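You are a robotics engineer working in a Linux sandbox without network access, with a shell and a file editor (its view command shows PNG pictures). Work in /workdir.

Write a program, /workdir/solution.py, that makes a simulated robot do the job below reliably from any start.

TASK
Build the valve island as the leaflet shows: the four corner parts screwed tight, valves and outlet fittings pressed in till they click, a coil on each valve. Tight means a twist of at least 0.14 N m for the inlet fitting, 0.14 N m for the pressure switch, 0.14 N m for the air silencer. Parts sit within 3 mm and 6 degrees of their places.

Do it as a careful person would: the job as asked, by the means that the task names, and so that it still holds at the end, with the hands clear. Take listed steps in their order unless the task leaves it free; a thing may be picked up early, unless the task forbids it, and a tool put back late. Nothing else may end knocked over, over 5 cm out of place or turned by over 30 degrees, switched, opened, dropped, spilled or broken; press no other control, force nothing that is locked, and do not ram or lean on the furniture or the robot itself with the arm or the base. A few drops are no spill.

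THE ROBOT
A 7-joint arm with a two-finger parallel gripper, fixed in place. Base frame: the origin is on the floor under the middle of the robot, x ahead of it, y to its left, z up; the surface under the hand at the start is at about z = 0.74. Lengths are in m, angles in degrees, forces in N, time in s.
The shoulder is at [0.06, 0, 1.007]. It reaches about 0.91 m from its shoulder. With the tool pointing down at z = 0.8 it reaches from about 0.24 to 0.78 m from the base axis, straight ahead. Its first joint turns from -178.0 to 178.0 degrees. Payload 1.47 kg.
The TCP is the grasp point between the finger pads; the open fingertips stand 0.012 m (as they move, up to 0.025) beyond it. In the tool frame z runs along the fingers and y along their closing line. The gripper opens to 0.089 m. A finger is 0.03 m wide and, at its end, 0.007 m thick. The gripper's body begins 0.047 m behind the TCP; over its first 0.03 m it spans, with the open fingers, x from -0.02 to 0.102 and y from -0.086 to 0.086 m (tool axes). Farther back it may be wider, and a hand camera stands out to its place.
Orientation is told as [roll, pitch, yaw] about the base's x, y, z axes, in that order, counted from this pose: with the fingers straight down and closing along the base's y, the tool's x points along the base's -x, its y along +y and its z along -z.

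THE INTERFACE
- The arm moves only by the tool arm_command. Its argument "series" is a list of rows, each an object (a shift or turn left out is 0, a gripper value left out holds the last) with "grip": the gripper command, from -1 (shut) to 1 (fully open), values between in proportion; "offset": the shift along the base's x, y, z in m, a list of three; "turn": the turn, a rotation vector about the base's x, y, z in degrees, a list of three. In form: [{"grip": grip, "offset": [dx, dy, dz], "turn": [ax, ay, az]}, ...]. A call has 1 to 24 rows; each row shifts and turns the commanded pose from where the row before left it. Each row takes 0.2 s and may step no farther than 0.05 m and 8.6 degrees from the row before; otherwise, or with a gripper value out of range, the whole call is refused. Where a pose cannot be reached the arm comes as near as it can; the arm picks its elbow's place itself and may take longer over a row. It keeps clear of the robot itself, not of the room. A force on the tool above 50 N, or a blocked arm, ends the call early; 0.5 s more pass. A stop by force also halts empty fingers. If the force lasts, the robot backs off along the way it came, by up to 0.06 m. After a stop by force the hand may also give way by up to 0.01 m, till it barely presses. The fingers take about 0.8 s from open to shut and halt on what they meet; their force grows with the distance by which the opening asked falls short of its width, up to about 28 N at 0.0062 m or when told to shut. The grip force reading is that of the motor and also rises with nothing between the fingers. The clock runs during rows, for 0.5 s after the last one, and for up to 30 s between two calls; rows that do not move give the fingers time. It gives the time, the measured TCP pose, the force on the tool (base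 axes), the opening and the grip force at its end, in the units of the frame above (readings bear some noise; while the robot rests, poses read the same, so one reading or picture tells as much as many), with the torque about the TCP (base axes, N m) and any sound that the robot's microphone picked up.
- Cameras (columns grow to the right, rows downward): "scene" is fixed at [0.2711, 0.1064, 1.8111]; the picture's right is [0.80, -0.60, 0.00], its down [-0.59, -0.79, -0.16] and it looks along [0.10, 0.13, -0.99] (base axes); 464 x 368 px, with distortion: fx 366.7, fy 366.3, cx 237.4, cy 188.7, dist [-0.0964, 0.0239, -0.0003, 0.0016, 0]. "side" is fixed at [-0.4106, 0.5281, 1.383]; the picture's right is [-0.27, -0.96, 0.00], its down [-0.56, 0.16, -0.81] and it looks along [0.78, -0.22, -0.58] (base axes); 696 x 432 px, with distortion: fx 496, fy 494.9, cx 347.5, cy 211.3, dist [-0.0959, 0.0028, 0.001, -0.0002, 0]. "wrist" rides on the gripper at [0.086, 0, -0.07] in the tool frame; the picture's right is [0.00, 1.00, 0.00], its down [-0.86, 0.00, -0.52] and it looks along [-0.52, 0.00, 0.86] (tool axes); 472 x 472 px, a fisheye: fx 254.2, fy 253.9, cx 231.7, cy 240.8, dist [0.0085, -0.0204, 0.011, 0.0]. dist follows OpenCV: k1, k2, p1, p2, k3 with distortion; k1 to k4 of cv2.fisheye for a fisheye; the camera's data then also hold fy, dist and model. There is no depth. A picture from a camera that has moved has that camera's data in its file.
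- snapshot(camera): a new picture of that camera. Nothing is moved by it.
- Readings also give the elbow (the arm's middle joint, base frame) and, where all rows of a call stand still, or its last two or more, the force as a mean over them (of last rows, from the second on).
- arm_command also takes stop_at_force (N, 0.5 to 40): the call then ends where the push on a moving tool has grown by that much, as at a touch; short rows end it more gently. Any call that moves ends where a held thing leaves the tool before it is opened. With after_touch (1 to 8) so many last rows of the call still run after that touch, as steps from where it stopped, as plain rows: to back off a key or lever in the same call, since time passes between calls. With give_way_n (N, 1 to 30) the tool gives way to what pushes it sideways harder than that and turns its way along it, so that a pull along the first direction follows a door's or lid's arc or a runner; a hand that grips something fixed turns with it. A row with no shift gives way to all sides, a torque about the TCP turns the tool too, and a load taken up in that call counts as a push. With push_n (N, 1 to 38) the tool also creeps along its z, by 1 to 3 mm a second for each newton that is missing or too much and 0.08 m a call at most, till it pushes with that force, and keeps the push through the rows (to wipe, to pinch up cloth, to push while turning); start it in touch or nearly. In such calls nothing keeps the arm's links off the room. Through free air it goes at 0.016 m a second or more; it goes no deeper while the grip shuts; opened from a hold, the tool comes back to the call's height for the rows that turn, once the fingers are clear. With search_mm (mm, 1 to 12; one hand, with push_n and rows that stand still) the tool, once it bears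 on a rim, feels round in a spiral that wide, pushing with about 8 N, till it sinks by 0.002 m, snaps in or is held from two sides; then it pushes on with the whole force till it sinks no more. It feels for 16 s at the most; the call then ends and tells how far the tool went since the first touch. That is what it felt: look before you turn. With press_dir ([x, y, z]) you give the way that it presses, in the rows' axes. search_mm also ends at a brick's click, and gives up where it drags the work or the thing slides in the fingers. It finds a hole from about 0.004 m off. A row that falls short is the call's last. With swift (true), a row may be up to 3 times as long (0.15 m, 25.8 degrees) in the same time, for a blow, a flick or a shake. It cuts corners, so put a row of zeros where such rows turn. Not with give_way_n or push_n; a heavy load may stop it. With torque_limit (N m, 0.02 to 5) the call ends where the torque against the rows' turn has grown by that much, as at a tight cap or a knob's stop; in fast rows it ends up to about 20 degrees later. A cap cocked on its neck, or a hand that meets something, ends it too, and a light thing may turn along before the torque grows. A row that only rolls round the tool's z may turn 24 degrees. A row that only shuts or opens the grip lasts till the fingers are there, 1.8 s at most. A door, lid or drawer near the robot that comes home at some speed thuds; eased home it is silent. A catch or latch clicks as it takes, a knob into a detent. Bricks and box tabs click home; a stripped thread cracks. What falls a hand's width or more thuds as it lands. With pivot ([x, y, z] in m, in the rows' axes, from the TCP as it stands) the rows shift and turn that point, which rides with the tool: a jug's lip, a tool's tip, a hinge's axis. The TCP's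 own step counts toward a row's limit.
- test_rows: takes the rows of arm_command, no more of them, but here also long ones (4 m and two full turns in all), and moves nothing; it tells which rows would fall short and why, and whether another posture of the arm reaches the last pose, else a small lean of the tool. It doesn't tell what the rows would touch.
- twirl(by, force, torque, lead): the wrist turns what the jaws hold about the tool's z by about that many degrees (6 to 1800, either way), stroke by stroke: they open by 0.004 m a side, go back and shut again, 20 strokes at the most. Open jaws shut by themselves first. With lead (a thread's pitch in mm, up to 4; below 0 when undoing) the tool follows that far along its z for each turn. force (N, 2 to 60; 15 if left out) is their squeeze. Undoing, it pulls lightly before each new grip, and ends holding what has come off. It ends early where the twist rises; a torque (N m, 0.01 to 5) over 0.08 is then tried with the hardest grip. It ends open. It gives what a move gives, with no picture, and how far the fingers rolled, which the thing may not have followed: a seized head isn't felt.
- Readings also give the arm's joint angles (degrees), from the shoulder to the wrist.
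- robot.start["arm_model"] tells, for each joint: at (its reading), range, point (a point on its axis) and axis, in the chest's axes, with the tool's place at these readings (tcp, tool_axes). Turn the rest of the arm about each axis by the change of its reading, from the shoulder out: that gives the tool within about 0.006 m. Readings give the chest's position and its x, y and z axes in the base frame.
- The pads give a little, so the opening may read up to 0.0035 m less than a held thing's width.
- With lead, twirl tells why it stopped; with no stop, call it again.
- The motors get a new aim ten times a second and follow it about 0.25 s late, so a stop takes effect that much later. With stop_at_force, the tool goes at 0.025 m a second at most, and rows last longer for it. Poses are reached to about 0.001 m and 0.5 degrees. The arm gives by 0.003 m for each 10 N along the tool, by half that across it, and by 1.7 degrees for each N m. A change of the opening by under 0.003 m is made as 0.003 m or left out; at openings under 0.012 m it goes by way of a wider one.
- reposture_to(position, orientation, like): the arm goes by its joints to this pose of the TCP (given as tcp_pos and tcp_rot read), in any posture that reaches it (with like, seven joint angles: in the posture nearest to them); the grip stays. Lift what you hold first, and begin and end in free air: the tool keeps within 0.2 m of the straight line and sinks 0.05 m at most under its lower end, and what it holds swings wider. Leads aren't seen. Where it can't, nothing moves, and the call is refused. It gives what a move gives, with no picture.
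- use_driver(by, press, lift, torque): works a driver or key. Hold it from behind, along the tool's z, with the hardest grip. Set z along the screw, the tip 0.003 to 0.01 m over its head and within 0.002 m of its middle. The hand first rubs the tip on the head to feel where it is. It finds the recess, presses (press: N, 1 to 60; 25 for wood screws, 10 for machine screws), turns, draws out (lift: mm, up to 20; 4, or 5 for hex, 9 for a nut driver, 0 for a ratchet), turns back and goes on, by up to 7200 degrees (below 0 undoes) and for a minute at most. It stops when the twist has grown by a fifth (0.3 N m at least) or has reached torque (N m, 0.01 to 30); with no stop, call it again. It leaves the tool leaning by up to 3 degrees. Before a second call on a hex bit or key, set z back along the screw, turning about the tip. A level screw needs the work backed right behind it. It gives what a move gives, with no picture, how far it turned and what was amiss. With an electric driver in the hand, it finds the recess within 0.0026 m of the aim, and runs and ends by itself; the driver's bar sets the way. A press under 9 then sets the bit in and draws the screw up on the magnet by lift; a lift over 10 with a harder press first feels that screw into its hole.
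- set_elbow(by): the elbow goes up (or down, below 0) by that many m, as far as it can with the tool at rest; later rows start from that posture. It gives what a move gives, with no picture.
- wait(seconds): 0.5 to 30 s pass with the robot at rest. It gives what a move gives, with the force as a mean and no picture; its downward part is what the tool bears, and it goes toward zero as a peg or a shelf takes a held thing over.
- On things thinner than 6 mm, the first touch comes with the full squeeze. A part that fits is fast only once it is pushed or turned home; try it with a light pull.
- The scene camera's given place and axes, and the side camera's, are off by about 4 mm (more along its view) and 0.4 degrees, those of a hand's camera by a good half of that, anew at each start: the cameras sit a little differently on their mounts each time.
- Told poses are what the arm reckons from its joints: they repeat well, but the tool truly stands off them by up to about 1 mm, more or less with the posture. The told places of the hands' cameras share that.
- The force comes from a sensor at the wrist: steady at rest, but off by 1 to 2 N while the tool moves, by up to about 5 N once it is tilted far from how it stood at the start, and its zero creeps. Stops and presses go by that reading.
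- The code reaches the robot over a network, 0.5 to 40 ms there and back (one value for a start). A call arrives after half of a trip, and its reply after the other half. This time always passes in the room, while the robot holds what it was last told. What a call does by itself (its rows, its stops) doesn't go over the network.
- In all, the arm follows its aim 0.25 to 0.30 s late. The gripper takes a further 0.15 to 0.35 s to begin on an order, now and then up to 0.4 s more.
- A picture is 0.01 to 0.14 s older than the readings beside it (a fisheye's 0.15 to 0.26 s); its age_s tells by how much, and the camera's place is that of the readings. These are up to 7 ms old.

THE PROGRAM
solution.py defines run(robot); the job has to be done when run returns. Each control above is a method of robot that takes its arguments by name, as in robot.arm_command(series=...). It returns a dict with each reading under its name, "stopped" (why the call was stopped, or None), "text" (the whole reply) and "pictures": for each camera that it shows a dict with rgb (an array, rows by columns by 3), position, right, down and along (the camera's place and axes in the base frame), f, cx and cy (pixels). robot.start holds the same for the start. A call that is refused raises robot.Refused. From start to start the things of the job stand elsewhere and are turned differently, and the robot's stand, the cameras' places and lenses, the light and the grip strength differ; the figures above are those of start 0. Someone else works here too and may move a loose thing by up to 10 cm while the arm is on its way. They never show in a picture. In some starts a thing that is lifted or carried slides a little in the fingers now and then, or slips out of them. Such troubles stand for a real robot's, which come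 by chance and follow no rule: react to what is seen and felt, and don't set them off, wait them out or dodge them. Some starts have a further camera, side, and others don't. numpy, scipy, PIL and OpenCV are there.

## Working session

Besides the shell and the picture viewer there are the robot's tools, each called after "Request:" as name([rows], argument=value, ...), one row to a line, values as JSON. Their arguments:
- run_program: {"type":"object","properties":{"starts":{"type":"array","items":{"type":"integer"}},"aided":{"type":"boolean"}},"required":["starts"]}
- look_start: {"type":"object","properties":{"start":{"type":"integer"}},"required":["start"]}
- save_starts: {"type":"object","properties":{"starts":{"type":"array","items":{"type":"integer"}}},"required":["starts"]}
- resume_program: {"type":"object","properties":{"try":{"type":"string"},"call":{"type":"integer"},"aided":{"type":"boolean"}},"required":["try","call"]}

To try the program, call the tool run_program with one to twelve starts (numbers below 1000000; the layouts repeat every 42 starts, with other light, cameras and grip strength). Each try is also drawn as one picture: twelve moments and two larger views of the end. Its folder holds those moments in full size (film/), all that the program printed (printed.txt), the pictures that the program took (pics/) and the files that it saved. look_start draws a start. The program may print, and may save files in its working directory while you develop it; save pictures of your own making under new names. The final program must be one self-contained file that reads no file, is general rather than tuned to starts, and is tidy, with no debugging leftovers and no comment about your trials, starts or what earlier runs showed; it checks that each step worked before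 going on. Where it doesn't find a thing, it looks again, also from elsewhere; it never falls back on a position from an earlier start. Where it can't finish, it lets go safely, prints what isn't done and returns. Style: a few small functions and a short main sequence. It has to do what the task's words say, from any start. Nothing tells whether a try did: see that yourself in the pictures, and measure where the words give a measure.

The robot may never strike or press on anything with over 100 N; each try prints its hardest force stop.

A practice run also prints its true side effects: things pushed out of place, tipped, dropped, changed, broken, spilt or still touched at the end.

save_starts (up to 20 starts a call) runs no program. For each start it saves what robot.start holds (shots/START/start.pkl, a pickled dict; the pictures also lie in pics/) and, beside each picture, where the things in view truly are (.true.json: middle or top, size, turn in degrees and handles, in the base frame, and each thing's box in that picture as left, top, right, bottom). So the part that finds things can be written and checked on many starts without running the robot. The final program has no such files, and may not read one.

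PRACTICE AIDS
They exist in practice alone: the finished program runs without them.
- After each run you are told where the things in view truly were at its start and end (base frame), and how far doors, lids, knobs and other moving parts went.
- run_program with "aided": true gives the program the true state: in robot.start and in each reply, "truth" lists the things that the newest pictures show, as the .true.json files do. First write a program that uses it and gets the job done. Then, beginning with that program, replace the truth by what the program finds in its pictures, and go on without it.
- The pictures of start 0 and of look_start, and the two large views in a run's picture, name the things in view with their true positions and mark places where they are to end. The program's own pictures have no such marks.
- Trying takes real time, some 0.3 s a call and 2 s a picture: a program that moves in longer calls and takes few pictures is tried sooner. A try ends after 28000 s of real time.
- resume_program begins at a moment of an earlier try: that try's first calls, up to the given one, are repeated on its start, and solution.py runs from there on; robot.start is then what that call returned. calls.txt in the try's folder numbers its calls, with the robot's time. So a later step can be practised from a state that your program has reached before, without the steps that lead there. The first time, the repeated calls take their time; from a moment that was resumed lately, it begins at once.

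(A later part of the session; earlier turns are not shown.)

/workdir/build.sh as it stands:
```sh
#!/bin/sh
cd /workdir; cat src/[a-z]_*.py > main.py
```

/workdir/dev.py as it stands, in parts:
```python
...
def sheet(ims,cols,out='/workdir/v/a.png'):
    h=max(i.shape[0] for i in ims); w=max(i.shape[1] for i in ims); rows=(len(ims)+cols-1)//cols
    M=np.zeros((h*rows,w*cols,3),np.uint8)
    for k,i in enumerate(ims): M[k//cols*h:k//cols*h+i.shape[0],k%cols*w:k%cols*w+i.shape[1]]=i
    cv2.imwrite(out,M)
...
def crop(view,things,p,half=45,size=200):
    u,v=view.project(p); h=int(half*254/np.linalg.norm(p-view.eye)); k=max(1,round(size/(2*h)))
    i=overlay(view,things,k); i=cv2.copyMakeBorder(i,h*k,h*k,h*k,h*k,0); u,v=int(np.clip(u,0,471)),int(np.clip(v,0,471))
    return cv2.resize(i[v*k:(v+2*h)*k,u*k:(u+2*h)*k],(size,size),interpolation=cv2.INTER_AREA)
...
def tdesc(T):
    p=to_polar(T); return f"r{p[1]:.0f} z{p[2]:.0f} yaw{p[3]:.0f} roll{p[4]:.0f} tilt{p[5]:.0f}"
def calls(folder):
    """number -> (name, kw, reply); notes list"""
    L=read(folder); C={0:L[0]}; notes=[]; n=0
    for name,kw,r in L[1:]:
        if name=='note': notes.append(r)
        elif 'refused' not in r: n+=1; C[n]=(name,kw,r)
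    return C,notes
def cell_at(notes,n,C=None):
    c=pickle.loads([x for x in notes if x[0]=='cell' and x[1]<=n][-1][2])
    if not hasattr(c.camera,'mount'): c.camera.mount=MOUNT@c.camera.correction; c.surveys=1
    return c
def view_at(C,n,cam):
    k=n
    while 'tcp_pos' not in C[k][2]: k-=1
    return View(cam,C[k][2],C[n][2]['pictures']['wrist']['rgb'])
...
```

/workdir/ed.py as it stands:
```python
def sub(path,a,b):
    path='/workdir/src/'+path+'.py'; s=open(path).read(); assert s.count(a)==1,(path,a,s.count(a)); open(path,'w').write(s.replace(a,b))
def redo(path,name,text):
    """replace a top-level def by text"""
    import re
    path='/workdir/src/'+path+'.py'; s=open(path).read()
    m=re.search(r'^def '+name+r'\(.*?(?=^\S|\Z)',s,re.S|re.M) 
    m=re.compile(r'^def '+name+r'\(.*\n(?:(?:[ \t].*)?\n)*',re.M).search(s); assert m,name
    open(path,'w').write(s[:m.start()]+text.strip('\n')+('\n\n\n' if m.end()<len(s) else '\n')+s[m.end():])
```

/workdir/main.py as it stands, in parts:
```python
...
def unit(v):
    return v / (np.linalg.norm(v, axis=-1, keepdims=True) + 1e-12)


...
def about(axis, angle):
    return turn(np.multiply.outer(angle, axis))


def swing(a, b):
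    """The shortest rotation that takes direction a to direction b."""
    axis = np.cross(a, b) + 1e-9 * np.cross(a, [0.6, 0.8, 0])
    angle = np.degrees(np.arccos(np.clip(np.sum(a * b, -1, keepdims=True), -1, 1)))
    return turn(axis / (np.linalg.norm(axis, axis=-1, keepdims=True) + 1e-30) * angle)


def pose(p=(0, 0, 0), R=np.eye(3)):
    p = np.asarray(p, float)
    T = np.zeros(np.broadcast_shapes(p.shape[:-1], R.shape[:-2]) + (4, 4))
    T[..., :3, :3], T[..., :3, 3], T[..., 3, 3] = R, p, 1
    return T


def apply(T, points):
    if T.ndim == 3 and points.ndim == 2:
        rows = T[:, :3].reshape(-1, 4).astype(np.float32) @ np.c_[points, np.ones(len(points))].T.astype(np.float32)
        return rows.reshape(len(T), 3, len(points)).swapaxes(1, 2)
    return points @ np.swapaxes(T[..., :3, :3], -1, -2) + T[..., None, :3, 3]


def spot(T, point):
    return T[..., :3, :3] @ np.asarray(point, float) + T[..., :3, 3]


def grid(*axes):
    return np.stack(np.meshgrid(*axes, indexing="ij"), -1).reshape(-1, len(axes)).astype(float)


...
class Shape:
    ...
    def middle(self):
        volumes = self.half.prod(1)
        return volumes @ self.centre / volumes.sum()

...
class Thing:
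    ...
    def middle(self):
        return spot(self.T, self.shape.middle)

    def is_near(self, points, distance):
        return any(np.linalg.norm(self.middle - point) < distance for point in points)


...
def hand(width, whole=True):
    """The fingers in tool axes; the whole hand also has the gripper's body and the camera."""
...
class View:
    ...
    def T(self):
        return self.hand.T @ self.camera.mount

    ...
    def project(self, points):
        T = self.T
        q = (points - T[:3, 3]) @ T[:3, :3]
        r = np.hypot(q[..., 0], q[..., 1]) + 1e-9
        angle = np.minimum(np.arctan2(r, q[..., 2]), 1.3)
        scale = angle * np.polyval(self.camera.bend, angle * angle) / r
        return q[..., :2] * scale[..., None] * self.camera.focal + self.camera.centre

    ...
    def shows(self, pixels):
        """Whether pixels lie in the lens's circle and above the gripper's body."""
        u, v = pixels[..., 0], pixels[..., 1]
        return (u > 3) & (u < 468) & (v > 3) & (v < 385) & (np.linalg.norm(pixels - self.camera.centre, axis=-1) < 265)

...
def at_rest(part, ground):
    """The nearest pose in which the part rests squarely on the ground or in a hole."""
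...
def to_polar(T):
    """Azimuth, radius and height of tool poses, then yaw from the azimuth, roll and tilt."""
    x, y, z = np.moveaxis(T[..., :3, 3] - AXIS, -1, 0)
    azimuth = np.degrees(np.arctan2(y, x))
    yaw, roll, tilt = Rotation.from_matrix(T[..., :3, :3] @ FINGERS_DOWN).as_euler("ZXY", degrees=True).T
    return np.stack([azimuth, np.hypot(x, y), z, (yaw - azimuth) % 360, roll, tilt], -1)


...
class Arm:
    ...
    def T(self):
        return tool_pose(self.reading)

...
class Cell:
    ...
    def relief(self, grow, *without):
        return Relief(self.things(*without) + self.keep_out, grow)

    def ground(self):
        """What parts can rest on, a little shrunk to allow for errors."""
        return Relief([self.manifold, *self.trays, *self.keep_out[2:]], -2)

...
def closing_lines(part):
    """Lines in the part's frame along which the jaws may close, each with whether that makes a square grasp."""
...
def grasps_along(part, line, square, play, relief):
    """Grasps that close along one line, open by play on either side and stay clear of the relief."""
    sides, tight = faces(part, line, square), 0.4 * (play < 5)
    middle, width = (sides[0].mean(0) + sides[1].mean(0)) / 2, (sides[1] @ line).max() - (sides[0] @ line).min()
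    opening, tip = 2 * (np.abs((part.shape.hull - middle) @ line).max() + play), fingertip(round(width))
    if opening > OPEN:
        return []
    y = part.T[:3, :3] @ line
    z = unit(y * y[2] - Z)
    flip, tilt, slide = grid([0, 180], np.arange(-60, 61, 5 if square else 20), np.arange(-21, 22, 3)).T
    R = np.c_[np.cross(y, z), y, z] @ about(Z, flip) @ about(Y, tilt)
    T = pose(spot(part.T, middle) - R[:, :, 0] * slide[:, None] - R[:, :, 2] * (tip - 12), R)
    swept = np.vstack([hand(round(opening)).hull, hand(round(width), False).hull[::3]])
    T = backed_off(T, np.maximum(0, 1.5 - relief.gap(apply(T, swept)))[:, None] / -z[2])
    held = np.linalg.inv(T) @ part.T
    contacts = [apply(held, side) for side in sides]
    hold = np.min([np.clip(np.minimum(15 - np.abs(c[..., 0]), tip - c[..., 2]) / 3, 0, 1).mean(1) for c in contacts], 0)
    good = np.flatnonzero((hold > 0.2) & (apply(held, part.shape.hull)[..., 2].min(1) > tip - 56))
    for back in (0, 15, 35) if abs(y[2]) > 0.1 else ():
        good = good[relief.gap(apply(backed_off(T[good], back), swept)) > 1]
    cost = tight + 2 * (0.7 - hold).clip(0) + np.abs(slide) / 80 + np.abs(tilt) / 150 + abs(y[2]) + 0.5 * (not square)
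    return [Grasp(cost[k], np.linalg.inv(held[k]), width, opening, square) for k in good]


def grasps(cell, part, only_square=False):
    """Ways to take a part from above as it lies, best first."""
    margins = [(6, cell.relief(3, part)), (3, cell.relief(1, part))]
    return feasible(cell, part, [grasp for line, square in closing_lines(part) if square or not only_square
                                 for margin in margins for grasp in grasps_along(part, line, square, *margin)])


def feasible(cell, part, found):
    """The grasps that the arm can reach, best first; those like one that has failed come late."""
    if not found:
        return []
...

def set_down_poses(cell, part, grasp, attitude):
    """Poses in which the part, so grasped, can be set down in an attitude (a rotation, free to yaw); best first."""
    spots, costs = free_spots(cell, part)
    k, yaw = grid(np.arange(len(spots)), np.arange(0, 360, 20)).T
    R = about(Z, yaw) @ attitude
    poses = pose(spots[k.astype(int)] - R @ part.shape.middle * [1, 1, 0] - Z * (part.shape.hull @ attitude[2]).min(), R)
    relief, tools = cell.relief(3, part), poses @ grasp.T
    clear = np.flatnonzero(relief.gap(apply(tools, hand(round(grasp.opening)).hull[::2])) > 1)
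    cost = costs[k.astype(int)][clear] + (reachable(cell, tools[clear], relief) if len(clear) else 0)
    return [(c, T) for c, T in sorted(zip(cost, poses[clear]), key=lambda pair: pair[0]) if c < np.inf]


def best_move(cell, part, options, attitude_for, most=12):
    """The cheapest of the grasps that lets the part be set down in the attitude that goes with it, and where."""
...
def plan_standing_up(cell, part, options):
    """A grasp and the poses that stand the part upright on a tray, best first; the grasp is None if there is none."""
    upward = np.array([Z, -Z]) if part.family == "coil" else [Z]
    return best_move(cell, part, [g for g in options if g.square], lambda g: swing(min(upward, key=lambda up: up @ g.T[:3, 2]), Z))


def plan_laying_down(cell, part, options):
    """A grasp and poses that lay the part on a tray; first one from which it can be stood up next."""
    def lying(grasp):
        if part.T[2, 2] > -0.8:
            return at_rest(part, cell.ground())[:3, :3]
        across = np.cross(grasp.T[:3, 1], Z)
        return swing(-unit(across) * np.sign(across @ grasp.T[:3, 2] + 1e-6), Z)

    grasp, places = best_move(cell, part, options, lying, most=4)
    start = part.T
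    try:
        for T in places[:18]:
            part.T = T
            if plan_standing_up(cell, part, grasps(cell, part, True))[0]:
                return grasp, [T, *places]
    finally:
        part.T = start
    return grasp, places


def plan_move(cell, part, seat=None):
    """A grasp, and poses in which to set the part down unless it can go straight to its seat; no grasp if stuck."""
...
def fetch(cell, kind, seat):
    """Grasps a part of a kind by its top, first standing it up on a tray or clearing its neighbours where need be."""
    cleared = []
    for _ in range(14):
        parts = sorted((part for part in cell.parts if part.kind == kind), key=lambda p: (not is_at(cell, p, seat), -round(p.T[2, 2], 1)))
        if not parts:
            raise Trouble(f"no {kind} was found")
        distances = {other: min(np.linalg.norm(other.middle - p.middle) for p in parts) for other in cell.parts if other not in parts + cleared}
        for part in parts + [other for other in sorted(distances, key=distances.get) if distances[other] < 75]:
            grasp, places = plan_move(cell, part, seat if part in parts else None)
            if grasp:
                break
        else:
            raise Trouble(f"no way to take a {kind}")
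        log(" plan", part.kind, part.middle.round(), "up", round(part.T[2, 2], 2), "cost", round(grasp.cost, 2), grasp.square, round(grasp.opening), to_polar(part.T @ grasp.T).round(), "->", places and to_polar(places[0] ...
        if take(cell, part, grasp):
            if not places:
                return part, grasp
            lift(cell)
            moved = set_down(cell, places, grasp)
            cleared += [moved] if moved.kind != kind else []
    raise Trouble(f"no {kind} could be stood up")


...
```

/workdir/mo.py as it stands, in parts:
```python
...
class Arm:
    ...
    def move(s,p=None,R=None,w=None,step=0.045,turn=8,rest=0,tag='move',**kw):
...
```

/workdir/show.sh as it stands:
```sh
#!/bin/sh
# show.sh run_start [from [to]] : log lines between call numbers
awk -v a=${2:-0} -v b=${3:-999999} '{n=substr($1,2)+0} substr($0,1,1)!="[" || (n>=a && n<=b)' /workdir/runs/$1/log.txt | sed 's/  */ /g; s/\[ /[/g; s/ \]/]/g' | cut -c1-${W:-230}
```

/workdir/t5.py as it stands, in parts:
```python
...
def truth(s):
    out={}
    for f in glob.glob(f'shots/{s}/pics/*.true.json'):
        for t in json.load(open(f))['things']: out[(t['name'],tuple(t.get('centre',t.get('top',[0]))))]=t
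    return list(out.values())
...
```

```bash
cd /workdir; cat > t7.py <<'E'
from dev import *
import sys
for run,n,kind in (('018_start17',692,'blue fitting'),('018_start19',438,'orange fitting'),('018_start13',668,'blue fitting'),('018_start35',525,'blue fitting')):
    C,N=calls('runs/'+run); c=cell_at(N,n)
    for p in c.parts:
        if p.kind!=kind: continue
        t=time.time(); g=grasps(c,p)
        print(run,p.middle.round(),p.T[:3,2].round(2),'polar',to_polar(pose(p.middle))[:2].round(),'grasps',len(g),'square',sum(x.square for x in g),round(time.time()-t,1))
        print('  in manifold frame',spot(np.linalg.inv(c.manifold.T),p.middle).round(), 'trays',[spot(np.linalg.inv(t.T),p.middle).round() for t in c.trays])
        for line,sq in closing_lines(p):
            print('   line',(p.T[:3,:3]@line).round(2),sq,[len(grasps_along(p,line,sq,*m)) for m in ((6,c.relief(3,p)),(3,c.relief(1,p)))])
    ims=[]
    ks=[k for k in range(n-25,n+1) if C[k][0]=='snapshot' and 'wrist' in C[k][2]['pictures']]
    p=[p for p in c.parts if p.kind==kind][0]
    for k in ks:
        v=view_at(C,k,c.camera)
        if v.shows(v.project(p.middle)): ims.append((np.linalg.norm(v.eye-p.middle),crop(v,[p],p.middle,60,300)))
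    ims=[i for _,i in sorted(ims,key=lambda x:x[0])[:3]]
    globals().setdefault('ALLI',[]).extend(ims+[ims[0]*0]*(3-len(ims)))
sheet(ALLI,3)
E
python3 t7.py
```

```text
018_start17 [ 336. -427.  769.] [ 0. -0. -1.] polar [-57. 509.] grasps 6196 square 6196 6.4
  in manifold frame [  47. -355.    2.] trays [array([ 647., -112.,   13.]), array([  47., -112.,   13.])]
   line [-0.99  0.1  -0.  ] True [335, 332]
   line [-0.93  0.36 -0.  ] True [314, 314]
   line [-0.81  0.59 -0.  ] True [339, 334]
   line [-0.63  0.78 -0.  ] True [314, 314]
   line [-0.41  0.91 -0.  ] True [335, 333]
   line [-0.16  0.99 -0.  ] True [314, 314]
   line [0.1  0.99 0.  ] True [339, 337]
   line [0.36 0.93 0.  ] True [314, 314]
   line [0.59 0.81 0.  ] True [335, 333]
   line [0.78 0.63 0.  ] True [314, 314]
   line [0.91 0.41 0.  ] True [339, 338]
   line [0.99 0.16 0.  ] True [314, 314]
018_start19 [464. -35. 747.] [-0.8 -0.6  0. ] polar [ -5. 406.] grasps 0 square 0 1.4
  in manifold frame [156.  -2. -20.] trays [array([461.,  38.,  -9.]), array([-144.,   17.,   -9.])]
   line [ 0.6 -0.8  0. ] True [0, 0]
   line [ 0.58 -0.78 -0.24] True [0, 0]
   line [ 0.58 -0.78  0.24] True [0, 0]
   line [ 0.78 -0.62  0.  ] False [0, 0]
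   line [ 0.92 -0.4  -0.  ] False [0, 0]
   line [ 0.99 -0.15  0.  ] False [0, 0]
   line [ 0.99  0.11 -0.  ] False [0, 0]
   line [0.93 0.37 0.  ] False [0, 0]
   line [0.8 0.6 0. ] False [0, 0]
   line [0.62 0.78 0.  ] False [0, 0]
   line [0.4  0.92 0.  ] False [0, 0]
   line [ 0.15  0.99 -0.  ] False [0, 0]
   line [-0.11  0.99  0.  ] False [0, 0]
   line [-0.37  0.93  0.  ] False [0, 0]
018_start13 [425. 143. 751.] [-0.97  0.25  0.06] polar [ 21. 392.] grasps 0 square 0 3.1
  in manifold frame [-243. -198.  -16.] trays [array([ 578., -135.,   -5.]), array([ -35., -146.,   -5.])]
   line [-0.25 -0.97  0.  ] True [0, 0]
   line [-0.26 -0.93 -0.24] True [0, 0]
   line [-0.23 -0.94  0.24] True [0, 0]
   line [ 0. -1.  0.] False [0, 0]
   line [ 0.26 -0.96  0.  ] False [0, 0]
   line [ 0.5  -0.86  0.  ] False [0, 0]
   line [ 0.71 -0.7   0.  ] False [0, 0]
   line [ 0.87 -0.5   0.  ] False [0, 0]
   line [ 0.97 -0.25 -0.  ] False [0, 0]
   line [1. 0. 0.] False [0, 0]
   line [0.96 0.26 0.  ] False [0, 0]
   line [0.86 0.5  0.  ] False [0, 0]
   line [0.7  0.71 0.  ] False [0, 0]
   line [0.5  0.87 0.  ] False [0, 0]
018_start35 [ 290. -106.  747.] [0.36 0.93 0.  ] polar [-25. 253.] grasps 0 square 0 2.3
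  in manifold frame [ 51. 257. -20.] trays [array([ 510., -204.,   -9.]), array([ -75., -157.,   -9.])]
   line [-0.93  0.36  0.  ] True [0, 0]
   line [-0.9   0.35 -0.24] True [0, 0]
   line [-0.9   0.35  0.24] True [0, 0]
   line [-0.99  0.11  0.  ] False [0, 0]
   line [-0.99 -0.15  0.  ] False [0, 0]
   line [-0.92 -0.4   0.  ] False [0, 0]
   line [-0.78 -0.63 -0.  ] False [0, 0]
   line [-0.59 -0.81  0.  ] False [0, 0]
   line [-0.36 -0.93  0.  ] False [0, 0]
   line [-0.11 -0.99 -0.  ] False [0, 0]
   line [ 0.15 -0.99 -0.  ] False [0, 0]
   line [ 0.4  -0.92  0.  ] False [0, 0]
   line [ 0.63 -0.78 -0.  ] False [0, 0]
   line [ 0.81 -0.59 -0.  ] False [0, 0]
018_start35 [297. -77. 747.] [ 0.11 -0.99  0.  ] polar [-18. 249.] grasps 0 square 0 0.5
  in manifold frame [ 56. 228. -20.] trays [array([ 482., -195.,   -9.]), array([-104., -150.,   -9.])]
   line [ 0.99  0.11 -0.  ] True [0, 0]
   line [ 0.96  0.11 -0.24] True [0, 0]
   line [0.96 0.11 0.24] True [0, 0]
   line [0.93 0.37 0.  ] False [0, 0]
   line [ 0.8   0.59 -0.  ] False [0, 0]
   line [ 0.62  0.78 -0.  ] False [0, 0]
   line [ 0.4   0.92 -0.  ] False [0, 0]
   line [ 0.15  0.99 -0.  ] False [0, 0]
   line [-0.11  0.99 -0.  ] False [0, 0]
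   line [-0.37  0.93 -0.  ] False [0, 0]
   line [-0.59  0.8  -0.  ] False [0, 0]
   line [-0.78  0.62  0.  ] False [0, 0]
   line [-0.92  0.4   0.  ] False [0, 0]
   line [-0.99  0.15  0.  ] False [0, 0]
```

View /workdir/v/a.png

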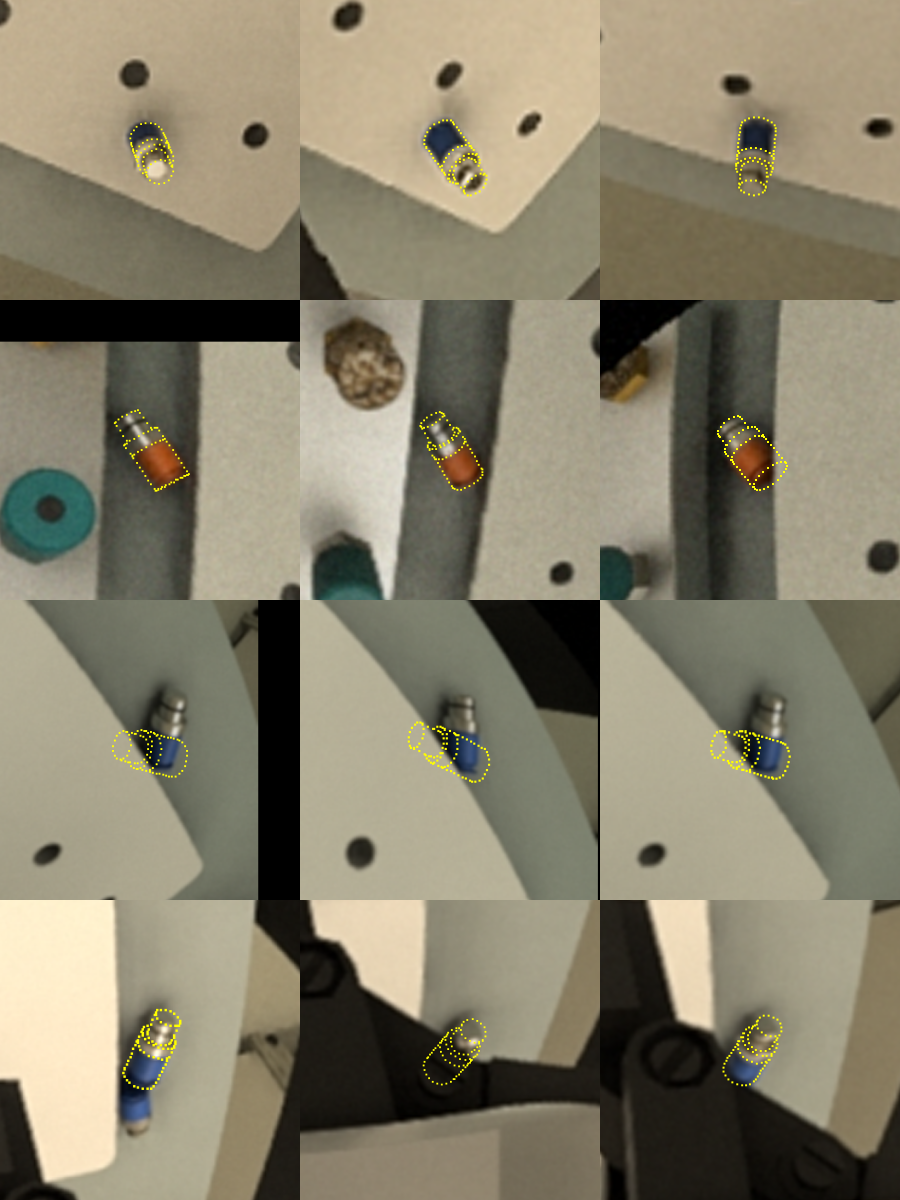

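```bash
cd /workdir; W=700 ./show.sh 018_start19 0 60 | grep -a survey; echo; W=200 ./show.sh 018_start13 640 720; echo; W=200 ./show.sh 018_start35 515 660 | grep -a -v -E "manifold|merits|options|elbow|held off"; ls v/*.pkl | tr '\n' ' '; ls shots | tr '\n' ' '; cat t5.py t6.py
```

```text
[38 54] survey 20 of 20 red valve [583, 260, 751] 0.00 q0.81 e0.70; silencer [640, -188, 752] 0.00 q0.87 e0.55; inlet [636, -117, 752] 0.00 q0.68 e0.68; coil [387, 268, 752] 0.00 q0.65 e0.83; blue fitting [294, -180, 747] -0.00 q0.65 e0.76; orange fitting [464, -36, 747] 0.00 q0.50 e0.64; orange fitting [293, -92, 747] -0.00 q0.39 e0.76; green valve [317, 250, 751] -0.00 q0.62 e0.69

[640 1492] set down [0.2 0.3 -0.3] F [0.9 -1.2 1.1]
[643 1497] plan blue fitting [553. 137. 772.] up 1.0 cost 0.04 True 26 [15. 512. 796. 69. -0. 0.] -> []
[648 1506] merits [1.59 1.6] [np.float64(0.77), np.float64(0.77)]
[648 1506] seen blue fitting [554. 137. 756.] up 1.0 moved 0.9
[652 1515] grip 14.1 for 13.8 short 0 F [0.36 0.21 0.55]
[652 1515] held off [-0.67 0.44 -0.02]
[657 1526] manifold 0.95 [-0.03 -0.2 -0.07] yaw -0.02
[660 1533] manifold 0.93 [0.1 0.51 0.3] yaw -0.02
[660 1533] in hand 0.49 0.54 first [-0. -0.1 0.1] slid [-0. 0. 0.7] -0.7
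[661 1537] over (0, 0) h 11.01 off [0.19 -0.29] F [-0.4 0.3 -0.2] 
[662 1540] pushed h 0.81 off [-0.25 0.06] F [-0.2 -0.4 -5.5] 
[663 1543] press 24 h -0.59 off [-0.59 0.04] F [0.9 -2.5 -21.] : snap
[668 1550] manifold 0.89 [0. -0.18 -0.17] yaw -0.02
[668 1550] seated 0.62 [0.02 -0.03 -0.95]
[668 1550] MOUNT ('blue fitting', 63, -52, -9)
[668 1550] TROUBLE no way to take a blue fitting
[672 1567] options [(1.55, [313.0, 435.0]), (0.21, [285.0, 432.0]), (0.15, [259.0, 456.0])]
[682 1596] elbow 23 20.6 [0.3 -0.8 0.4]
[698 1611] survey 1 of 1 blue fitting [418, 138, 747] 0.00 q0.48 e0.76
[698 1611] MOUNT ('blue fitting', 63, -52, -9)
[698 1611] plan blue fitting [418. 138. 747.] up 0.0 cost 1.04 False 41 [21. 377. 766. 203. 0. 0.] -> [25. 523. 782. 59. 0. -0.]
[702 1639] merits [1.23 1.24] [np.float64(0.63), np.float64(0.63)]
[702 1639] seen blue fitting [417.9 121.5 746.9] up -0.0 moved 0.7
[706 1647] grip 14.1 for 29.1 short 0 F [0.18 0.26 0.6]
[706 1647] held off [0.05 0.13 -0.11]
[711 1658] set down [-0.1 -0.3 -0.3] F [0.3 0.4 0.8]
[714 1662] plan blue fitting [535. 210. 763.] up 0.0 cost 0.97 True 26 [22. 524. 787. 106. 0. -35.] -> [26. 520. 787. 88. 0. 55.]
[718 1671] merits [0.57 1.32] [np.float64(0.29), np.float64(0.71)]
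[718 1671] seen blue fitting [536.5 225.7 762.9] up 0.0 moved 12.4
[718 1671] plan blue fitting [535. 209. 763.] up 0.0 cost 1.04 True 26 [22. 512. 787. 61. 0. -35.] -> [26. 520. 787. 88. 0. 55.]

[517 1253] in hand 0.69 0.67 first [-0. 0.1 -0.2] slid [-0. 0. 0.] -0.3
[518 1256] over (0, 0) h 9.72 off [0.02 0.15] F [0.3 -0.8 0.1] 
[519 1259] pushed h 1.12 off [-0.01 -0.76] F [1. -0.3 -5.1] 
[520 1262] press 24 h -0.18 off [-0.02 -0.53] F [2. 1.7 -21.6] : snap
[525 1270] seated 0.55 [0.01 0.01 -0.84]
[525 1270] MOUNT ('blue fitting', 21, -52, -9)
[525 1270] TROUBLE no way to take a blue fitting
[554 1319] survey 1 of 2 blue fitting [291, -105, 747] -0.00 q0.71 e0.75
[554 1319] MOUNT ('blue fitting', 21, -52, -9)
[554 1319] plan blue fitting [291. -105. 747.] up -0.0 cost 0.83 False 43 [-25. 252. 770. 201. 0. -20.] -> [-17. 422. 786. 193. -0. -20.]
[558 1342] seen blue fitting [286.4 -122.2 747.1] up 0.0 moved 2.0
[560 1347] TROUBLE the fingers met something beside the part
[589 1394] survey 2 of 2 blue fitting [291, -106, 747] -0.00 q0.69 e0.80; blue fitting [299, -76, 747] -0.00 q0.61 e0.81
[589 1394] MOUNT ('blue fitting', 21, -52, -9)
[589 1394] plan blue fitting [291. -106. 747.] up -0.0 cost 2.74 False 37 [-25. 252. 773. 37. 0. 20.] -> [-24. 444. 789. 276. 0. 20.]
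[593 1419] seen blue fitting [285.6 -121.6 747.] up 0.0 moved 0.3
[597 1427] grip 0.0 for 31.3 short 0 F [3.4 1.29 11.12]
[598 1429] TROUBLE the blue fitting was not grasped as planned
[625 1476] survey 2 of 2 blue fitting [288, -113, 747] -0.00 q0.55 e0.80; blue fitting [296, -76, 747] -0.00 q0.52 e0.81
[625 1476] MOUNT ('blue fitting', 21, -52, -9)
[625 1476] plan blue fitting [288. -113. 747.] up -0.0 cost 1.54 True 20 [-26. 255. 771. 237. 0. -25.] -> [-16. 426. 787. 227. 0. -25.]
[631 1505] seen blue fitting [273.4 -121.7 747.] up 0.0 moved 0.9
[635 1513] grip 13.7 for 13.9 short 0 F [1.13 -0.21 -0.2]
[639 1517] in hand 0.62 0.75 first [0. -0. -0.3] slid [-0. 0.1 -0.2] 0.7
[641 1521] set down [0.6 0.2 -0.3] F [1.4 -0.3 0.]
[644 1526] plan blue fitting [296. -76. 747.] up -0.0 cost 1.16 False 43 [-18. 242. 770. 204. 0. -20.] -> [-33. 434. 786. 220. 0. -20.]
[648 1537] seen blue fitting [288.6 -61.8 746.9] up -0.0 moved 1.3
[652 1545] grip 30.3 for 31.4 short 0 F [1.49 -0.17 -0.25]
[657 1553] set down [-0.2 -0.4 -0.4] F [1.5 -0.2 0.3]
[660 1558] plan blue fitting [468. -120. 763.] up -0.0 cost 0.6 True 26 [-15. 435. 787. 226. 0. -35.] -> [-23. 516. 787. 263. -0. 55.]
v/fine0.pkl v/fine1.pkl v/fine5.pkl v/fine7.pkl v/parts0.pkl v/parts1.pkl v/parts5.pkl v/parts7.pkl 0 1 10 11 12 13 14 15 16 17 18 19 2 20 21 22 23 24 25 26 27 28 29 3 30 31 32 33 34 35 36 37 38 39 4 5 6 7 8 9 from dev import *
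def truth(s):
    out={}
    for f in glob.glob(f'shots/{s}/pics/*.true.json'):
        for t in json.load(open(f))['things']: out[(t['name'],tuple(t.get('centre',t.get('top',[0]))))]=t
    return list(out.values())
if __name__=='__main__':
  print(sorted({t['name'] for s in range(40) for t in truth(s)}))
  for s in range(40):
    L=truth(s); m=[t for t in L if t['name']=='valve manifold'][0]
    T=pose(np.array(m['centre'])*1000,about(Z,m['yaw']))
    r=[to_polar(T@pose([x,y,0]))[1] for x in(-113,113) for y in (-40,40)]
    parts=[t for t in L if any(k in t['name'] for k in('coil','air valve','fitting','silencer','switch'))]
    rp=[np.hypot(t['centre'][0]*1000-60,t['centre'][1]*1000) for t in parts]
    lf=[t for t in L if 'leaflet' in t['name'] or 'sheet' in t['name']]
    print(s,np.round(to_polar(T)[:2]),round((m['yaw']-to_polar(T)[0])%180),np.round(sorted(r)),len(parts),round(min(rp)),round(max(rp)),[(t['centre'],t['yaw']) for t in lf])
"""re-run the first survey of recorded runs"""
from dev import *
import re,sys
for f in sys.argv[1:]:
  C,N=calls(f'runs/{f}'); lines=open(f'runs/{f}/log.txt').read().split('\n')
  n=[int(re.match(r'\[(\d+) ',l)[1]) for l in lines if ' survey ' in l][0]
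  c=cell_at(N,n); old=c.parts; c.parts=[]
  ns=[k for k in C if C[k][0]=='snapshot' and k<=n][-8:]
  t=time.process_time(); new=find_parts(ALL,[c.backdrop(view_at(C,k,c.camera)) for k in ns],c.ground(),c.table,[],lambda p:1)
  d=[min(np.linalg.norm(p.middle-o.middle) for o in old if o.kind==p.kind) for p in new]
  print(f,len(old),len(new),round(time.process_time()-t),'maxd',round(max(d),1),[(p.kind,round(p.quality,2),round(max(p.info),2)) for p in new if p.quality<0.45 or max(p.info)<0.5],flush=True)
```

```bash
cd /workdir; cat > t8.py <<'E'
from dev import *
from t5 import truth
L=truth(19)
for t in L: print({k:v for k,v in t.items() if k!='box'})
E
python3 t8.py | cut -c1-220 | head -50
```

```text
{'name': 'valve manifold', 'centre': [0.467, 0.12, 0.753], 'size': [0.27, 0.136, 0.027], 'yaw': -90.0, 'tilt': 0, 'foot_top_z': [0.74, 0.767]}
{'name': 'solenoid coil', 'centre': [0.347, 0.344, 0.767], 'size': [0.022, 0.022, 0.022], 'yaw': 23.0, 'tilt': 0, 'foot_top_z': [0.756, 0.778]}
{'name': 'solenoid coil', 'centre': [0.403, 0.475, 0.767], 'size': [0.022, 0.022, 0.022], 'yaw': 119.0, 'tilt': 0, 'foot_top_z': [0.756, 0.778]}
{'name': 'solenoid coil', 'centre': [0.424, 0.399, 0.767], 'size': [0.022, 0.022, 0.022], 'yaw': -67.0, 'tilt': 0, 'foot_top_z': [0.756, 0.778]}
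{'name': 'solenoid coil', 'centre': [0.387, 0.267, 0.751], 'size': [0.022, 0.022, 0.022], 'yaw': 31.0, 'tilt': 90, 'foot_top_z': [0.735, 0.767]}
{'name': 'air valve', 'centre': [0.486, 0.515, 0.781], 'size': [0.022, 0.054, 0.069], 'yaw': -91.0, 'tilt': 0, 'foot_top_z': [0.747, 0.816]}
{'name': 'outlet fitting', 'centre': [0.294, -0.182, 0.747], 'size': [0.014, 0.014, 0.029], 'yaw': -82.0, 'tilt': 90, 'foot_top_z': [0.74, 0.754]}
{'name': 'outlet fitting', 'centre': [0.417, -0.09, 0.761], 'size': [0.014, 0.014, 0.029], 'yaw': -90.0, 'tilt': 0, 'foot_top_z': [0.747, 0.776]}
{'name': 'air valve', 'centre': [0.485, 0.395, 0.781], 'size': [0.022, 0.054, 0.069], 'yaw': -91.0, 'tilt': 0, 'foot_top_z': [0.747, 0.816]}
{'name': 'outlet fitting', 'centre': [0.357, -0.15, 0.761], 'size': [0.014, 0.014, 0.029], 'yaw': -90.0, 'tilt': 0, 'foot_top_z': [0.747, 0.776]}
{'name': 'outlet fitting', 'centre': [0.466, -0.035, 0.747], 'size': [0.014, 0.014, 0.029], 'yaw': 36.0, 'tilt': 90, 'foot_top_z': [0.74, 0.754]}
{'name': 'air valve', 'centre': [0.31, 0.254, 0.751], 'size': [0.022, 0.054, 0.069], 'yaw': 148.0, 'tilt': 90, 'foot_top_z': [0.74, 0.762]}
{'name': 'outlet fitting', 'centre': [0.357, -0.21, 0.761], 'size': [0.014, 0.014, 0.029], 'yaw': -90.0, 'tilt': 0, 'foot_top_z': [0.747, 0.776]}
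{'name': 'outlet fitting', 'centre': [0.293, -0.094, 0.747], 'size': [0.014, 0.014, 0.029], 'yaw': 167.0, 'tilt': 90, 'foot_top_z': [0.737, 0.757]}
{'name': 'air valve', 'centre': [0.588, 0.266, 0.751], 'size': [0.022, 0.054, 0.069], 'yaw': 55.0, 'tilt': 90, 'foot_top_z': [0.74, 0.762]}
{'name': 'outlet fitting', 'centre': [0.357, -0.27, 0.761], 'size': [0.014, 0.014, 0.029], 'yaw': -90.0, 'tilt': 0, 'foot_top_z': [0.747, 0.776]}
```

Request:
save_starts(starts=[40,41,61,103])

```text
shots/40: start.pkl, pics/000_scene.true.json, pics/000_wrist.true.json, pics/000_side.true.json
shots/41: start.pkl, pics/000_scene.true.json, pics/000_wrist.true.json, pics/000_side.true.json
shots/61: start.pkl, pics/000_scene.true.json, pics/000_wrist.true.json, pics/000_side.true.json
shots/103: start.pkl, pics/000_scene.true.json, pics/000_wrist.true.json, pics/000_side.true.json
```

```bash
cd /workdir; cat > t8.py <<'E'
from dev import *
from t5 import truth
for s in (19,61,103):
    L=truth(s); print(s,[(t['name'][:9],t['centre'][:2]) for t in L if t['tilt']>10 or 'mani' in t['name']])
print()
for s in range(42):
    L=truth(s); m=[t for t in L if t['name']=='valve manifold'][0]
    T=pose(np.array(m['centre'])*1000,about(Z,m['yaw']))
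    out=[]
    for t in L:
        if t['tilt']>10 and 'leaf' not in t['name']:
            q=spot(np.linalg.inv(T),np.array(t['centre'])*1000); d=np.linalg.norm((np.abs(q[:2])-[135,68]).clip(0))
            if d<30: out.append((t['name'],q[:2].round().tolist(),round(t['centre'][2]*1000),round((t['yaw']-m['yaw'])%180),t['tilt']))
    print(s,sum(t['tilt']>10 for t in L),len(L),out)
E
python3 t8.py | cut -c1-330
```

```text
19 [('valve man', [0.467, 0.12]), ('solenoid ', [0.387, 0.267]), ('outlet fi', [0.294, -0.182]), ('outlet fi', [0.466, -0.035]), ('air valve', [0.31, 0.254]), ('outlet fi', [0.293, -0.094]), ('air valve', [0.588, 0.266])]
61 [('valve man', [0.467, 0.12]), ('solenoid ', [0.387, 0.267]), ('outlet fi', [0.294, -0.182]), ('outlet fi', [0.466, -0.035]), ('air valve', [0.31, 0.254]), ('outlet fi', [0.293, -0.094]), ('air valve', [0.588, 0.266])]
103 [('valve man', [0.467, 0.12]), ('solenoid ', [0.387, 0.267]), ('outlet fi', [0.294, -0.182]), ('outlet fi', [0.466, -0.035]), ('air valve', [0.31, 0.254]), ('outlet fi', [0.293, -0.094]), ('air valve', [0.588, 0.266])]

0 3 16 []
1 4 16 []
2 3 16 []
3 2 16 []
4 3 16 []
5 5 16 [('outlet fitting', [159.0, -21.0], 747, 110, 90)]
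6 2 16 []
7 5 16 []
8 3 16 []
9 5 16 [('solenoid coil', [-163.0, 12.0], 751, 92, 90), ('outlet fitting', [156.0, 8.0], 747, 58, 90)]
10 3 16 []
11 2 16 []
12 3 16 []
13 4 16 [('solenoid coil', [126.0, 87.0], 751, 140, 90)]
14 4 16 []
15 4 16 []
16 4 16 []
17 5 16 []
18 4 16 []
19 6 16 [('solenoid coil', [-147.0, -80.0], 751, 121, 90), ('outlet fitting', [155.0, -1.0], 747, 126, 90)]
20 6 16 []
21 3 16 []
22 6 16 []
23 5 16 []
24 2 16 []
25 2 16 []
26 4 16 []
27 2 16 []
28 2 16 []
29 2 16 []
30 5 16 [('solenoid coil', [151.0, -64.0], 751, 91, 90)]
31 2 16 []
32 2 16 []
33 3 16 []
34 3 16 []
35 3 16 []
36 1 16 []
37 3 16 [('solenoid coil', [134.0, -86.0], 751, 40, 90)]
38 3 16 []
39 2 16 []
40 2 16 []
41 3 16 []
```

```bash
cd /workdir; cat > t7.py <<'E'
from dev import *
C,N=calls('runs/018_start17'); c=cell_at(N,692); part=c.parts[0]
G=grasps(c,part)
def lying(grasp):
    across = np.cross(grasp.T[:3, 1], Z)
    return swing(-unit(across) * np.sign(across @ grasp.T[:3, 2] + 1e-6), Z)
R=[]
for grasp in G:
    attitude=lying(grasp)
    room = (apply(grasp.T, hand(round(grasp.opening)).hull) @ attitude[2]).min() - (part.shape.hull @ attitude[2]).min()
    lean = np.degrees(np.arccos(np.clip(-attitude[2] @ grasp.T[:3, 2], -1, 1)))
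    R.append((round(lean),room,grasp.cost))
R=np.array(R)
for l in np.unique(R[:,0]):
    r=R[R[:,0]==l]; k=r[:,1].argmax(); print(l,len(r),r[k].round(2))
E
python3 t7.py
```

```text
30.0 240 [30.   -4.24  1.8 ]
35.0 236 [35.   -5.65  1.76]
40.0 232 [ 40.   -12.03   2.02]
45.0 321 [45.   -7.29  1.34]
50.0 287 [50.   -9.37  1.08]
55.0 406 [55.   -9.2   1.08]
60.0 462 [60.   -6.3   1.27]
65.0 518 [65.   -6.71  1.55]
70.0 592 [ 70.   -12.69   1.57]
75.0 756 [ 75.   -18.33   1.53]
80.0 836 [ 80.   -23.64   1.64]
85.0 826 [ 85.   -31.62   1.61]
90.0 484 [ 90.   -39.29   1.59]
```

```bash
cd /workdir; cat ed.py; cat > e1.py <<'E'
from ed import *
redo('f_plan','closing_lines','''def closing_lines(cell, part):
    """Lines in the part's frame along which the jaws may close, each with whether that makes a square grasp."""
    up = part.T[2, :3]
    if part.family == "valve":
        square = sorted((line for line in (X, Y) if abs(line @ up) < 0.75), key=lambda line: abs(line @ up))
    elif abs(up[2]) > 0.96:
        return [(line, True) for line in about(Z, np.arange(0, 180, 15)) @ X]
    else:
        square = about(Z, [0, -14, 14]) @ unit(np.cross(up, Z))
    walls = [slab.T[:3, k] @ part.T[:3, :3] for slab in (cell.manifold, *cell.trays) for k in (0, 1) if slab.is_near([part.middle], 230)]
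    level = [*walls, *about(up, np.arange(0, 180, 15)) @ unit(square[0] - up * (square[0] @ up))]
    return [(line, True) for line in square] + [(line, False) for line in level if np.abs(square @ line[:, None]).max() < 0.98]
''')
sub('f_plan','''    flip, tilt, slide = grid([0, 180], np.arange(-60, 61, 5 if square else 20), np.arange(-21, 22, 3)).T
''','''    steps, depths = ((15, 3), [12, 6, 1]) if part.T[2, 2] < -0.8 else ((5, 3) if square else (20, 1.5), [12])
    flip, tilt, slide, depth = grid([0, 180], np.arange(-60, 61, steps[0]), np.arange(-21, 22, steps[1]), depths).T
''')
sub('f_plan','''R[:, :, 2] * (tip - 12), R)''','''R[:, :, 2] * (tip - depth)[:, None], R)''')
redo('f_plan','grasps','''def grasps(cell, part, only_square=False):
    """Ways to take a part from above as it lies, best first; the tightest only if there are no others."""
    lines = [(line, square) for line, square in closing_lines(cell, part) if square or not only_square]
    for margins in ([(6, 3), (3, 1)], [(2, 0)])[:2 - only_square]:
        margins = [(play, cell.relief(grow, part)) for play, grow in margins]
        found = feasible(cell, part, [grasp for line in lines for margin in margins for grasp in grasps_along(part, *line, *margin)])
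        if found:
            break
    return found
''')
redo('f_plan','plan_laying_down','''def plan_laying_down(cell, part, options):
    """A grasp and poses that lay the part on a tray, or else just move it there; first one from which it can be stood up next."""
    def toppled(grasp):
        across = np.cross(grasp.T[:3, 1], Z)
        return swing(-unit(across) * np.sign(across @ grasp.T[:3, 2] + 1e-6), Z)

    start, rest = part.T, at_rest(part, cell.ground())[:3, :3]
    grasp, places = best_move(cell, part, options if start[2, 2] < -0.8 else [], toppled, most=4)
    if not grasp:
        grasp, places = best_move(cell, part, options, lambda _: rest, most=4)
    try:
        for T in places[:18]:
            part.T = T
            if plan_standing_up(cell, part, grasps(cell, part, True))[0]:
                return grasp, [T, *places]
    finally:
        part.T = start
    return grasp, places
''')
sub('g_job','''f"no way to take a {kind}"''','''f"no {kind} lies where the fingers can take it"''')
E
python3 e1.py; ./build.sh; cat > t7.py <<'E'
from dev import *
import sys
for run,n,kind in (('018_start17',692,'blue fitting'),('018_start19',438,'orange fitting'),('018_start13',668,'blue fitting'),('018_start35',525,'blue fitting')):
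    C,N=calls('runs/'+run); c=cell_at(N,n)
    for p in c.parts:
        if p.kind!=kind: continue
        t=time.time(); G=grasps(c,p); t1=time.time()
        g,places=plan_move(c,p,pose([63,52,-9]))
        print(run,p.middle.round(),p.T[:3,2].round(2),'grasps',len(G),'square',sum(x.square for x in G),round(t1-t,1),round(time.time()-t1,1))
        if g: print('   ',round(g.cost,2),g.square,round(g.width),round(g.opening),tdesc(p.T@g.T),'->',tdesc(places[0]@g.T),places[0][2,2].round(2))
E
python3 t7.py
```

```text
def sub(path,a,b):
    path='/workdir/src/'+path+'.py'; s=open(path).read(); assert s.count(a)==1,(path,a,s.count(a)); open(path,'w').write(s.replace(a,b))
def redo(path,name,text):
    """replace a top-level def by text"""
    import re
    path='/workdir/src/'+path+'.py'; s=open(path).read()
    m=re.search(r'^def '+name+r'\(.*?(?=^\S|\Z)',s,re.S|re.M) 
    m=re.compile(r'^def '+name+r'\(.*\n(?:(?:[ \t].*)?\n)*',re.M).search(s); assert m,name
    open(path,'w').write(s[:m.start()]+text.strip('\n')+('\n\n\n' if m.end()<len(s) else '\n')+s[m.end():])
018_start17 [ 336. -427.  769.] [ 0. -0. -1.] grasps 6143 square 6143 8.5 131.6
    0.07 True 14 26 r509 z782 yaw186 roll-0 tilt0 -> r527 z782 yaw186 roll0 tilt-0 -1.0
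018_start19 [464. -35. 747.] [-0.8 -0.6  0. ] grasps 4 square 0 2.2 2.5
    1.29 False 31 37 r406 z766 yaw275 roll0 tilt0 -> r505 z782 yaw204 roll0 tilt0 -0.0
018_start13 [425. 143. 751.] [-0.97  0.25  0.06] grasps 0 square 0 4.4 1.7
018_start35 [ 290. -106.  747.] [0.36 0.93 0.  ] grasps 8 square 0 3.0 3.1
    2.07 False 31 35 r250 z773 yaw214 roll0 tilt-20 -> r421 z789 yaw205 roll0 tilt-20 -0.0
018_start35 [297. -77. 747.] [ 0.11 -0.99  0.  ] grasps 0 square 0 1.2 1.2
```

```bash
cd /workdir; cat > t9.py <<'E'
from dev import *
C,N=calls('runs/018_start17'); c=cell_at(N,692); part=c.parts[0]
G=grasps(c,part)
def lying(grasp):
    across = np.cross(grasp.T[:3, 1], Z)
    return swing(-unit(across) * np.sign(across @ grasp.T[:3, 2] + 1e-6), Z)
R=[]
for grasp in G:
    attitude=lying(grasp)
    room = (apply(grasp.T, hand(round(grasp.opening)).hull) @ attitude[2]).min() - (part.shape.hull @ attitude[2]).min()
    lean = np.degrees(np.arccos(np.clip(-attitude[2] @ grasp.T[:3, 2], -1, 1)))
    R.append((round(lean),room,grasp.cost,*np.linalg.inv(grasp.T)[:3,3]))
R=np.array(R)
for l in np.unique(R[:,0]):
    r=R[R[:,0]==l]; k=r[:,1].argmax(); print(l,len(r),r[k].round(2))
E
python3 t9.py
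```

```text
30.0 468 [30.   -3.72  1.83 11.14 -0.   14.87]
45.0 833 [45.   -7.29  1.27 -9.59  0.   10.35]
60.0 1276 [ 60.    -6.3    1.27 -10.05  -0.     7.34]
75.0 2202 [ 75.   -16.78   1.64 -16.57   0.     4.6 ]
90.0 1364 [ 90.   -39.29   1.59 -15.69   0.    -2.95]
```

```bash
cd /workdir; cat > e1.py <<'E'
from ed import *
sub('f_plan','''    steps, depths = ((15, 3), [12, 6, 1]) if part.T[2, 2] < -0.8 else ((5, 3) if square else (20, 1.5), [12])
    flip, tilt, slide, depth = grid([0, 180], np.arange(-60, 61, steps[0]), np.arange(-21, 22, steps[1]), depths).T
''','''    flip, tilt, slide = grid([0, 180], np.arange(-60, 61, 5 if square else 20), np.arange(-21, 22, 3 if square else 1.5)).T
''')
sub('f_plan','''R[:, :, 2] * (tip - depth)[:, None], R)''','''R[:, :, 2] * (tip - 12), R)''')
sub('f_plan','''def set_down_poses(cell, part, grasp, attitude):
    """Poses in which the part, so grasped, can be set down in an attitude (a rotation, free to yaw); best first."""''','''def set_down_poses(cell, part, grasp, attitude, height):
    """Poses in which the part, so grasped, can be let go at a height in an attitude (a rotation, free to yaw); best first."""''')
sub('f_plan','''- Z * (part.shape.hull @ attitude[2]).min(), R)''','''+ Z * (height - (part.shape.hull @ attitude[2]).min()), R)''')
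redo('f_plan','best_move','''def best_move(cell, part, options, attitude_for, most=12, height=0):
    """The cheapest of the grasps that lets the part be set down in the attitude that goes with it, and where.

    The part may be let go up to the given height over the tray."""
    ranked, moves = [], []
    for grasp in options:
        attitude = attitude_for(grasp)
        room = (apply(grasp.T, hand(round(grasp.opening)).hull) @ attitude[2]).min() - (part.shape.hull @ attitude[2]).min()
        lean = np.degrees(np.arccos(np.clip(-attitude[2] @ grasp.T[:3, 2], -1, 1)))
        if room + height > 1.2 and lean < 73:
            ranked.append((grasp.cost + max(0, 4 - room) / 8 + max(0, lean - 55) / 40, grasp, attitude, max(0, 1.2 - room)))
    for cost, grasp, *release in sorted(ranked, key=lambda entry: entry[0])[:most]:
        places = set_down_poses(cell, part, grasp, *release)
        moves += [(cost + places[0][0], grasp, [T for _, T in places])] if places else []
    return min(moves, key=lambda move: move[0], default=(np.inf, None, []))[1:]
''')
sub('f_plan','''toppled, most=4)''','''toppled, height=10)''')
E
python3 e1.py; ./build.sh; python3 t7.py
```

```text
018_start17 [ 336. -427.  769.] [ 0. -0. -1.] grasps 6196 square 6196 6.3 10.5
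    1.24 True 14 26 r514 z783 yaw293 roll0 tilt60 -> r540 z786 yaw177 roll0 tilt-30 0.0
018_start19 [464. -35. 747.] [-0.8 -0.6  0. ] grasps 4 square 0 1.8 2.0
    1.29 False 31 37 r406 z766 yaw275 roll0 tilt0 -> r505 z782 yaw204 roll0 tilt0 -0.0
018_start13 [425. 143. 751.] [-0.97  0.25  0.06] grasps 0 square 0 4.6 1.7
018_start35 [ 290. -106.  747.] [0.36 0.93 0.  ] grasps 8 square 0 2.6 2.8
    2.07 False 31 35 r250 z773 yaw214 roll0 tilt-20 -> r421 z789 yaw205 roll0 tilt-20 -0.0
018_start35 [297. -77. 747.] [ 0.11 -0.99  0.  ] grasps 0 square 0 1.1 1.1
```

```bash
cd /workdir; echo '["runs/018_start17", 692]' > resume.json; sed -n 690,694p runs/018_start17/calls.txt | cut -c1-150
```

```text
690 1614.2 s snapshot
691 1616.5 s arm_command
692 1616.5 s snapshot
693 1642.5 s arm_command
694 1646.9 s arm_command
```

Request:
resume_program(try="018_start17", call=692)

```text
start 17: the program ran to its end; ended at 1903 s after 132 calls; force stops 0; side effects: none; picture: runs/020_start17/film.png
truly, at the start (base frame, m): valve manifold middle [0.44, -0.084, 0.753], turned -25.0 degrees; solenoid coil middle [0.44, 0.233, 0.767], turned -176.0 degrees; solenoid coil middle [0.359, 0.153, 0.767], turned 71.0 degrees; solenoid coil middle [0.324, 0.325, 0.767], turned -38.0 degrees; solenoid coil middle [0.508, 0.058, 0.751], turned -102.0 degrees; air valve middle [0.502, 0.31, 0.781], turned -90.0 degrees; outlet fitting middle [0.291, -0.297, 0.747], turned 36.0 degrees; outlet fitting middle [0.464, -0.229, 0.747], turned -82.0 degrees; air valve middle [0.436, 0.053, 0.751], turned -28.0 degrees; outlet fitting middle [0.357, -0.35, 0.761], turned -90.0 degrees; outlet fitting middle [0.417, -0.35, 0.761], turned -90.0 degrees; air valve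 middle [0.502, 0.25, 0.781], turned -90.0 degrees; outlet fitting middle [0.357, -0.41, 0.761], turned -90.0 degrees; outlet fitting middle [0.417, -0.41, 0.761], turned -90.0 degrees; air valve middle [0.502, 0.13, 0.781], turned -90.0 degrees; outlet fitting middle [0.291, -0.482, 0.747], turned -138.0 degrees
truly, at the end (base frame, m): valve manifold middle [0.44, -0.085, 0.753], turned -25.0 degrees; solenoid coil middle [0.464, -0.082, 0.812], turned 120.0 degrees; solenoid coil middle [0.388, -0.047, 0.812], turned 113.0 degrees; solenoid coil middle [0.426, -0.064, 0.812], turned -32.0 degrees; solenoid coil middle [0.502, -0.101, 0.812], turned 125.0 degrees; air valve middle [0.383, -0.058, 0.793], turned -25.0 degrees; outlet fitting middle [0.437, -0.141, 0.773], turned 96.0 degrees; outlet fitting middle [0.519, -0.063, 0.773], turned -121.0 degrees; air valve middle [0.421, -0.076, 0.793], turned -25.0 degrees; outlet fitting middle [0.399, -0.123, 0.773], turned 113.0 degrees; outlet fitting middle [0.442, -0.029, 0.773], turned -32.0 degrees; air valve middle [0.459, -0.093, 0.792], turned -25.0 degrees; outlet fitting middle [0.361, -0.106, 0.773], turned 125.0 degrees; outlet fitting middle [0.481, -0.046, 0.773], turned -62.0 degrees; air valve middle [0.497, -0.111, 0.793], turned -25.0 degrees; outlet fitting middle [0.476, -0.158, 0.773], turned -25.0 degrees
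Looking round again: the part slipped out of the jaws.
left 0
t 1902.5 real 265 cpu 106
```

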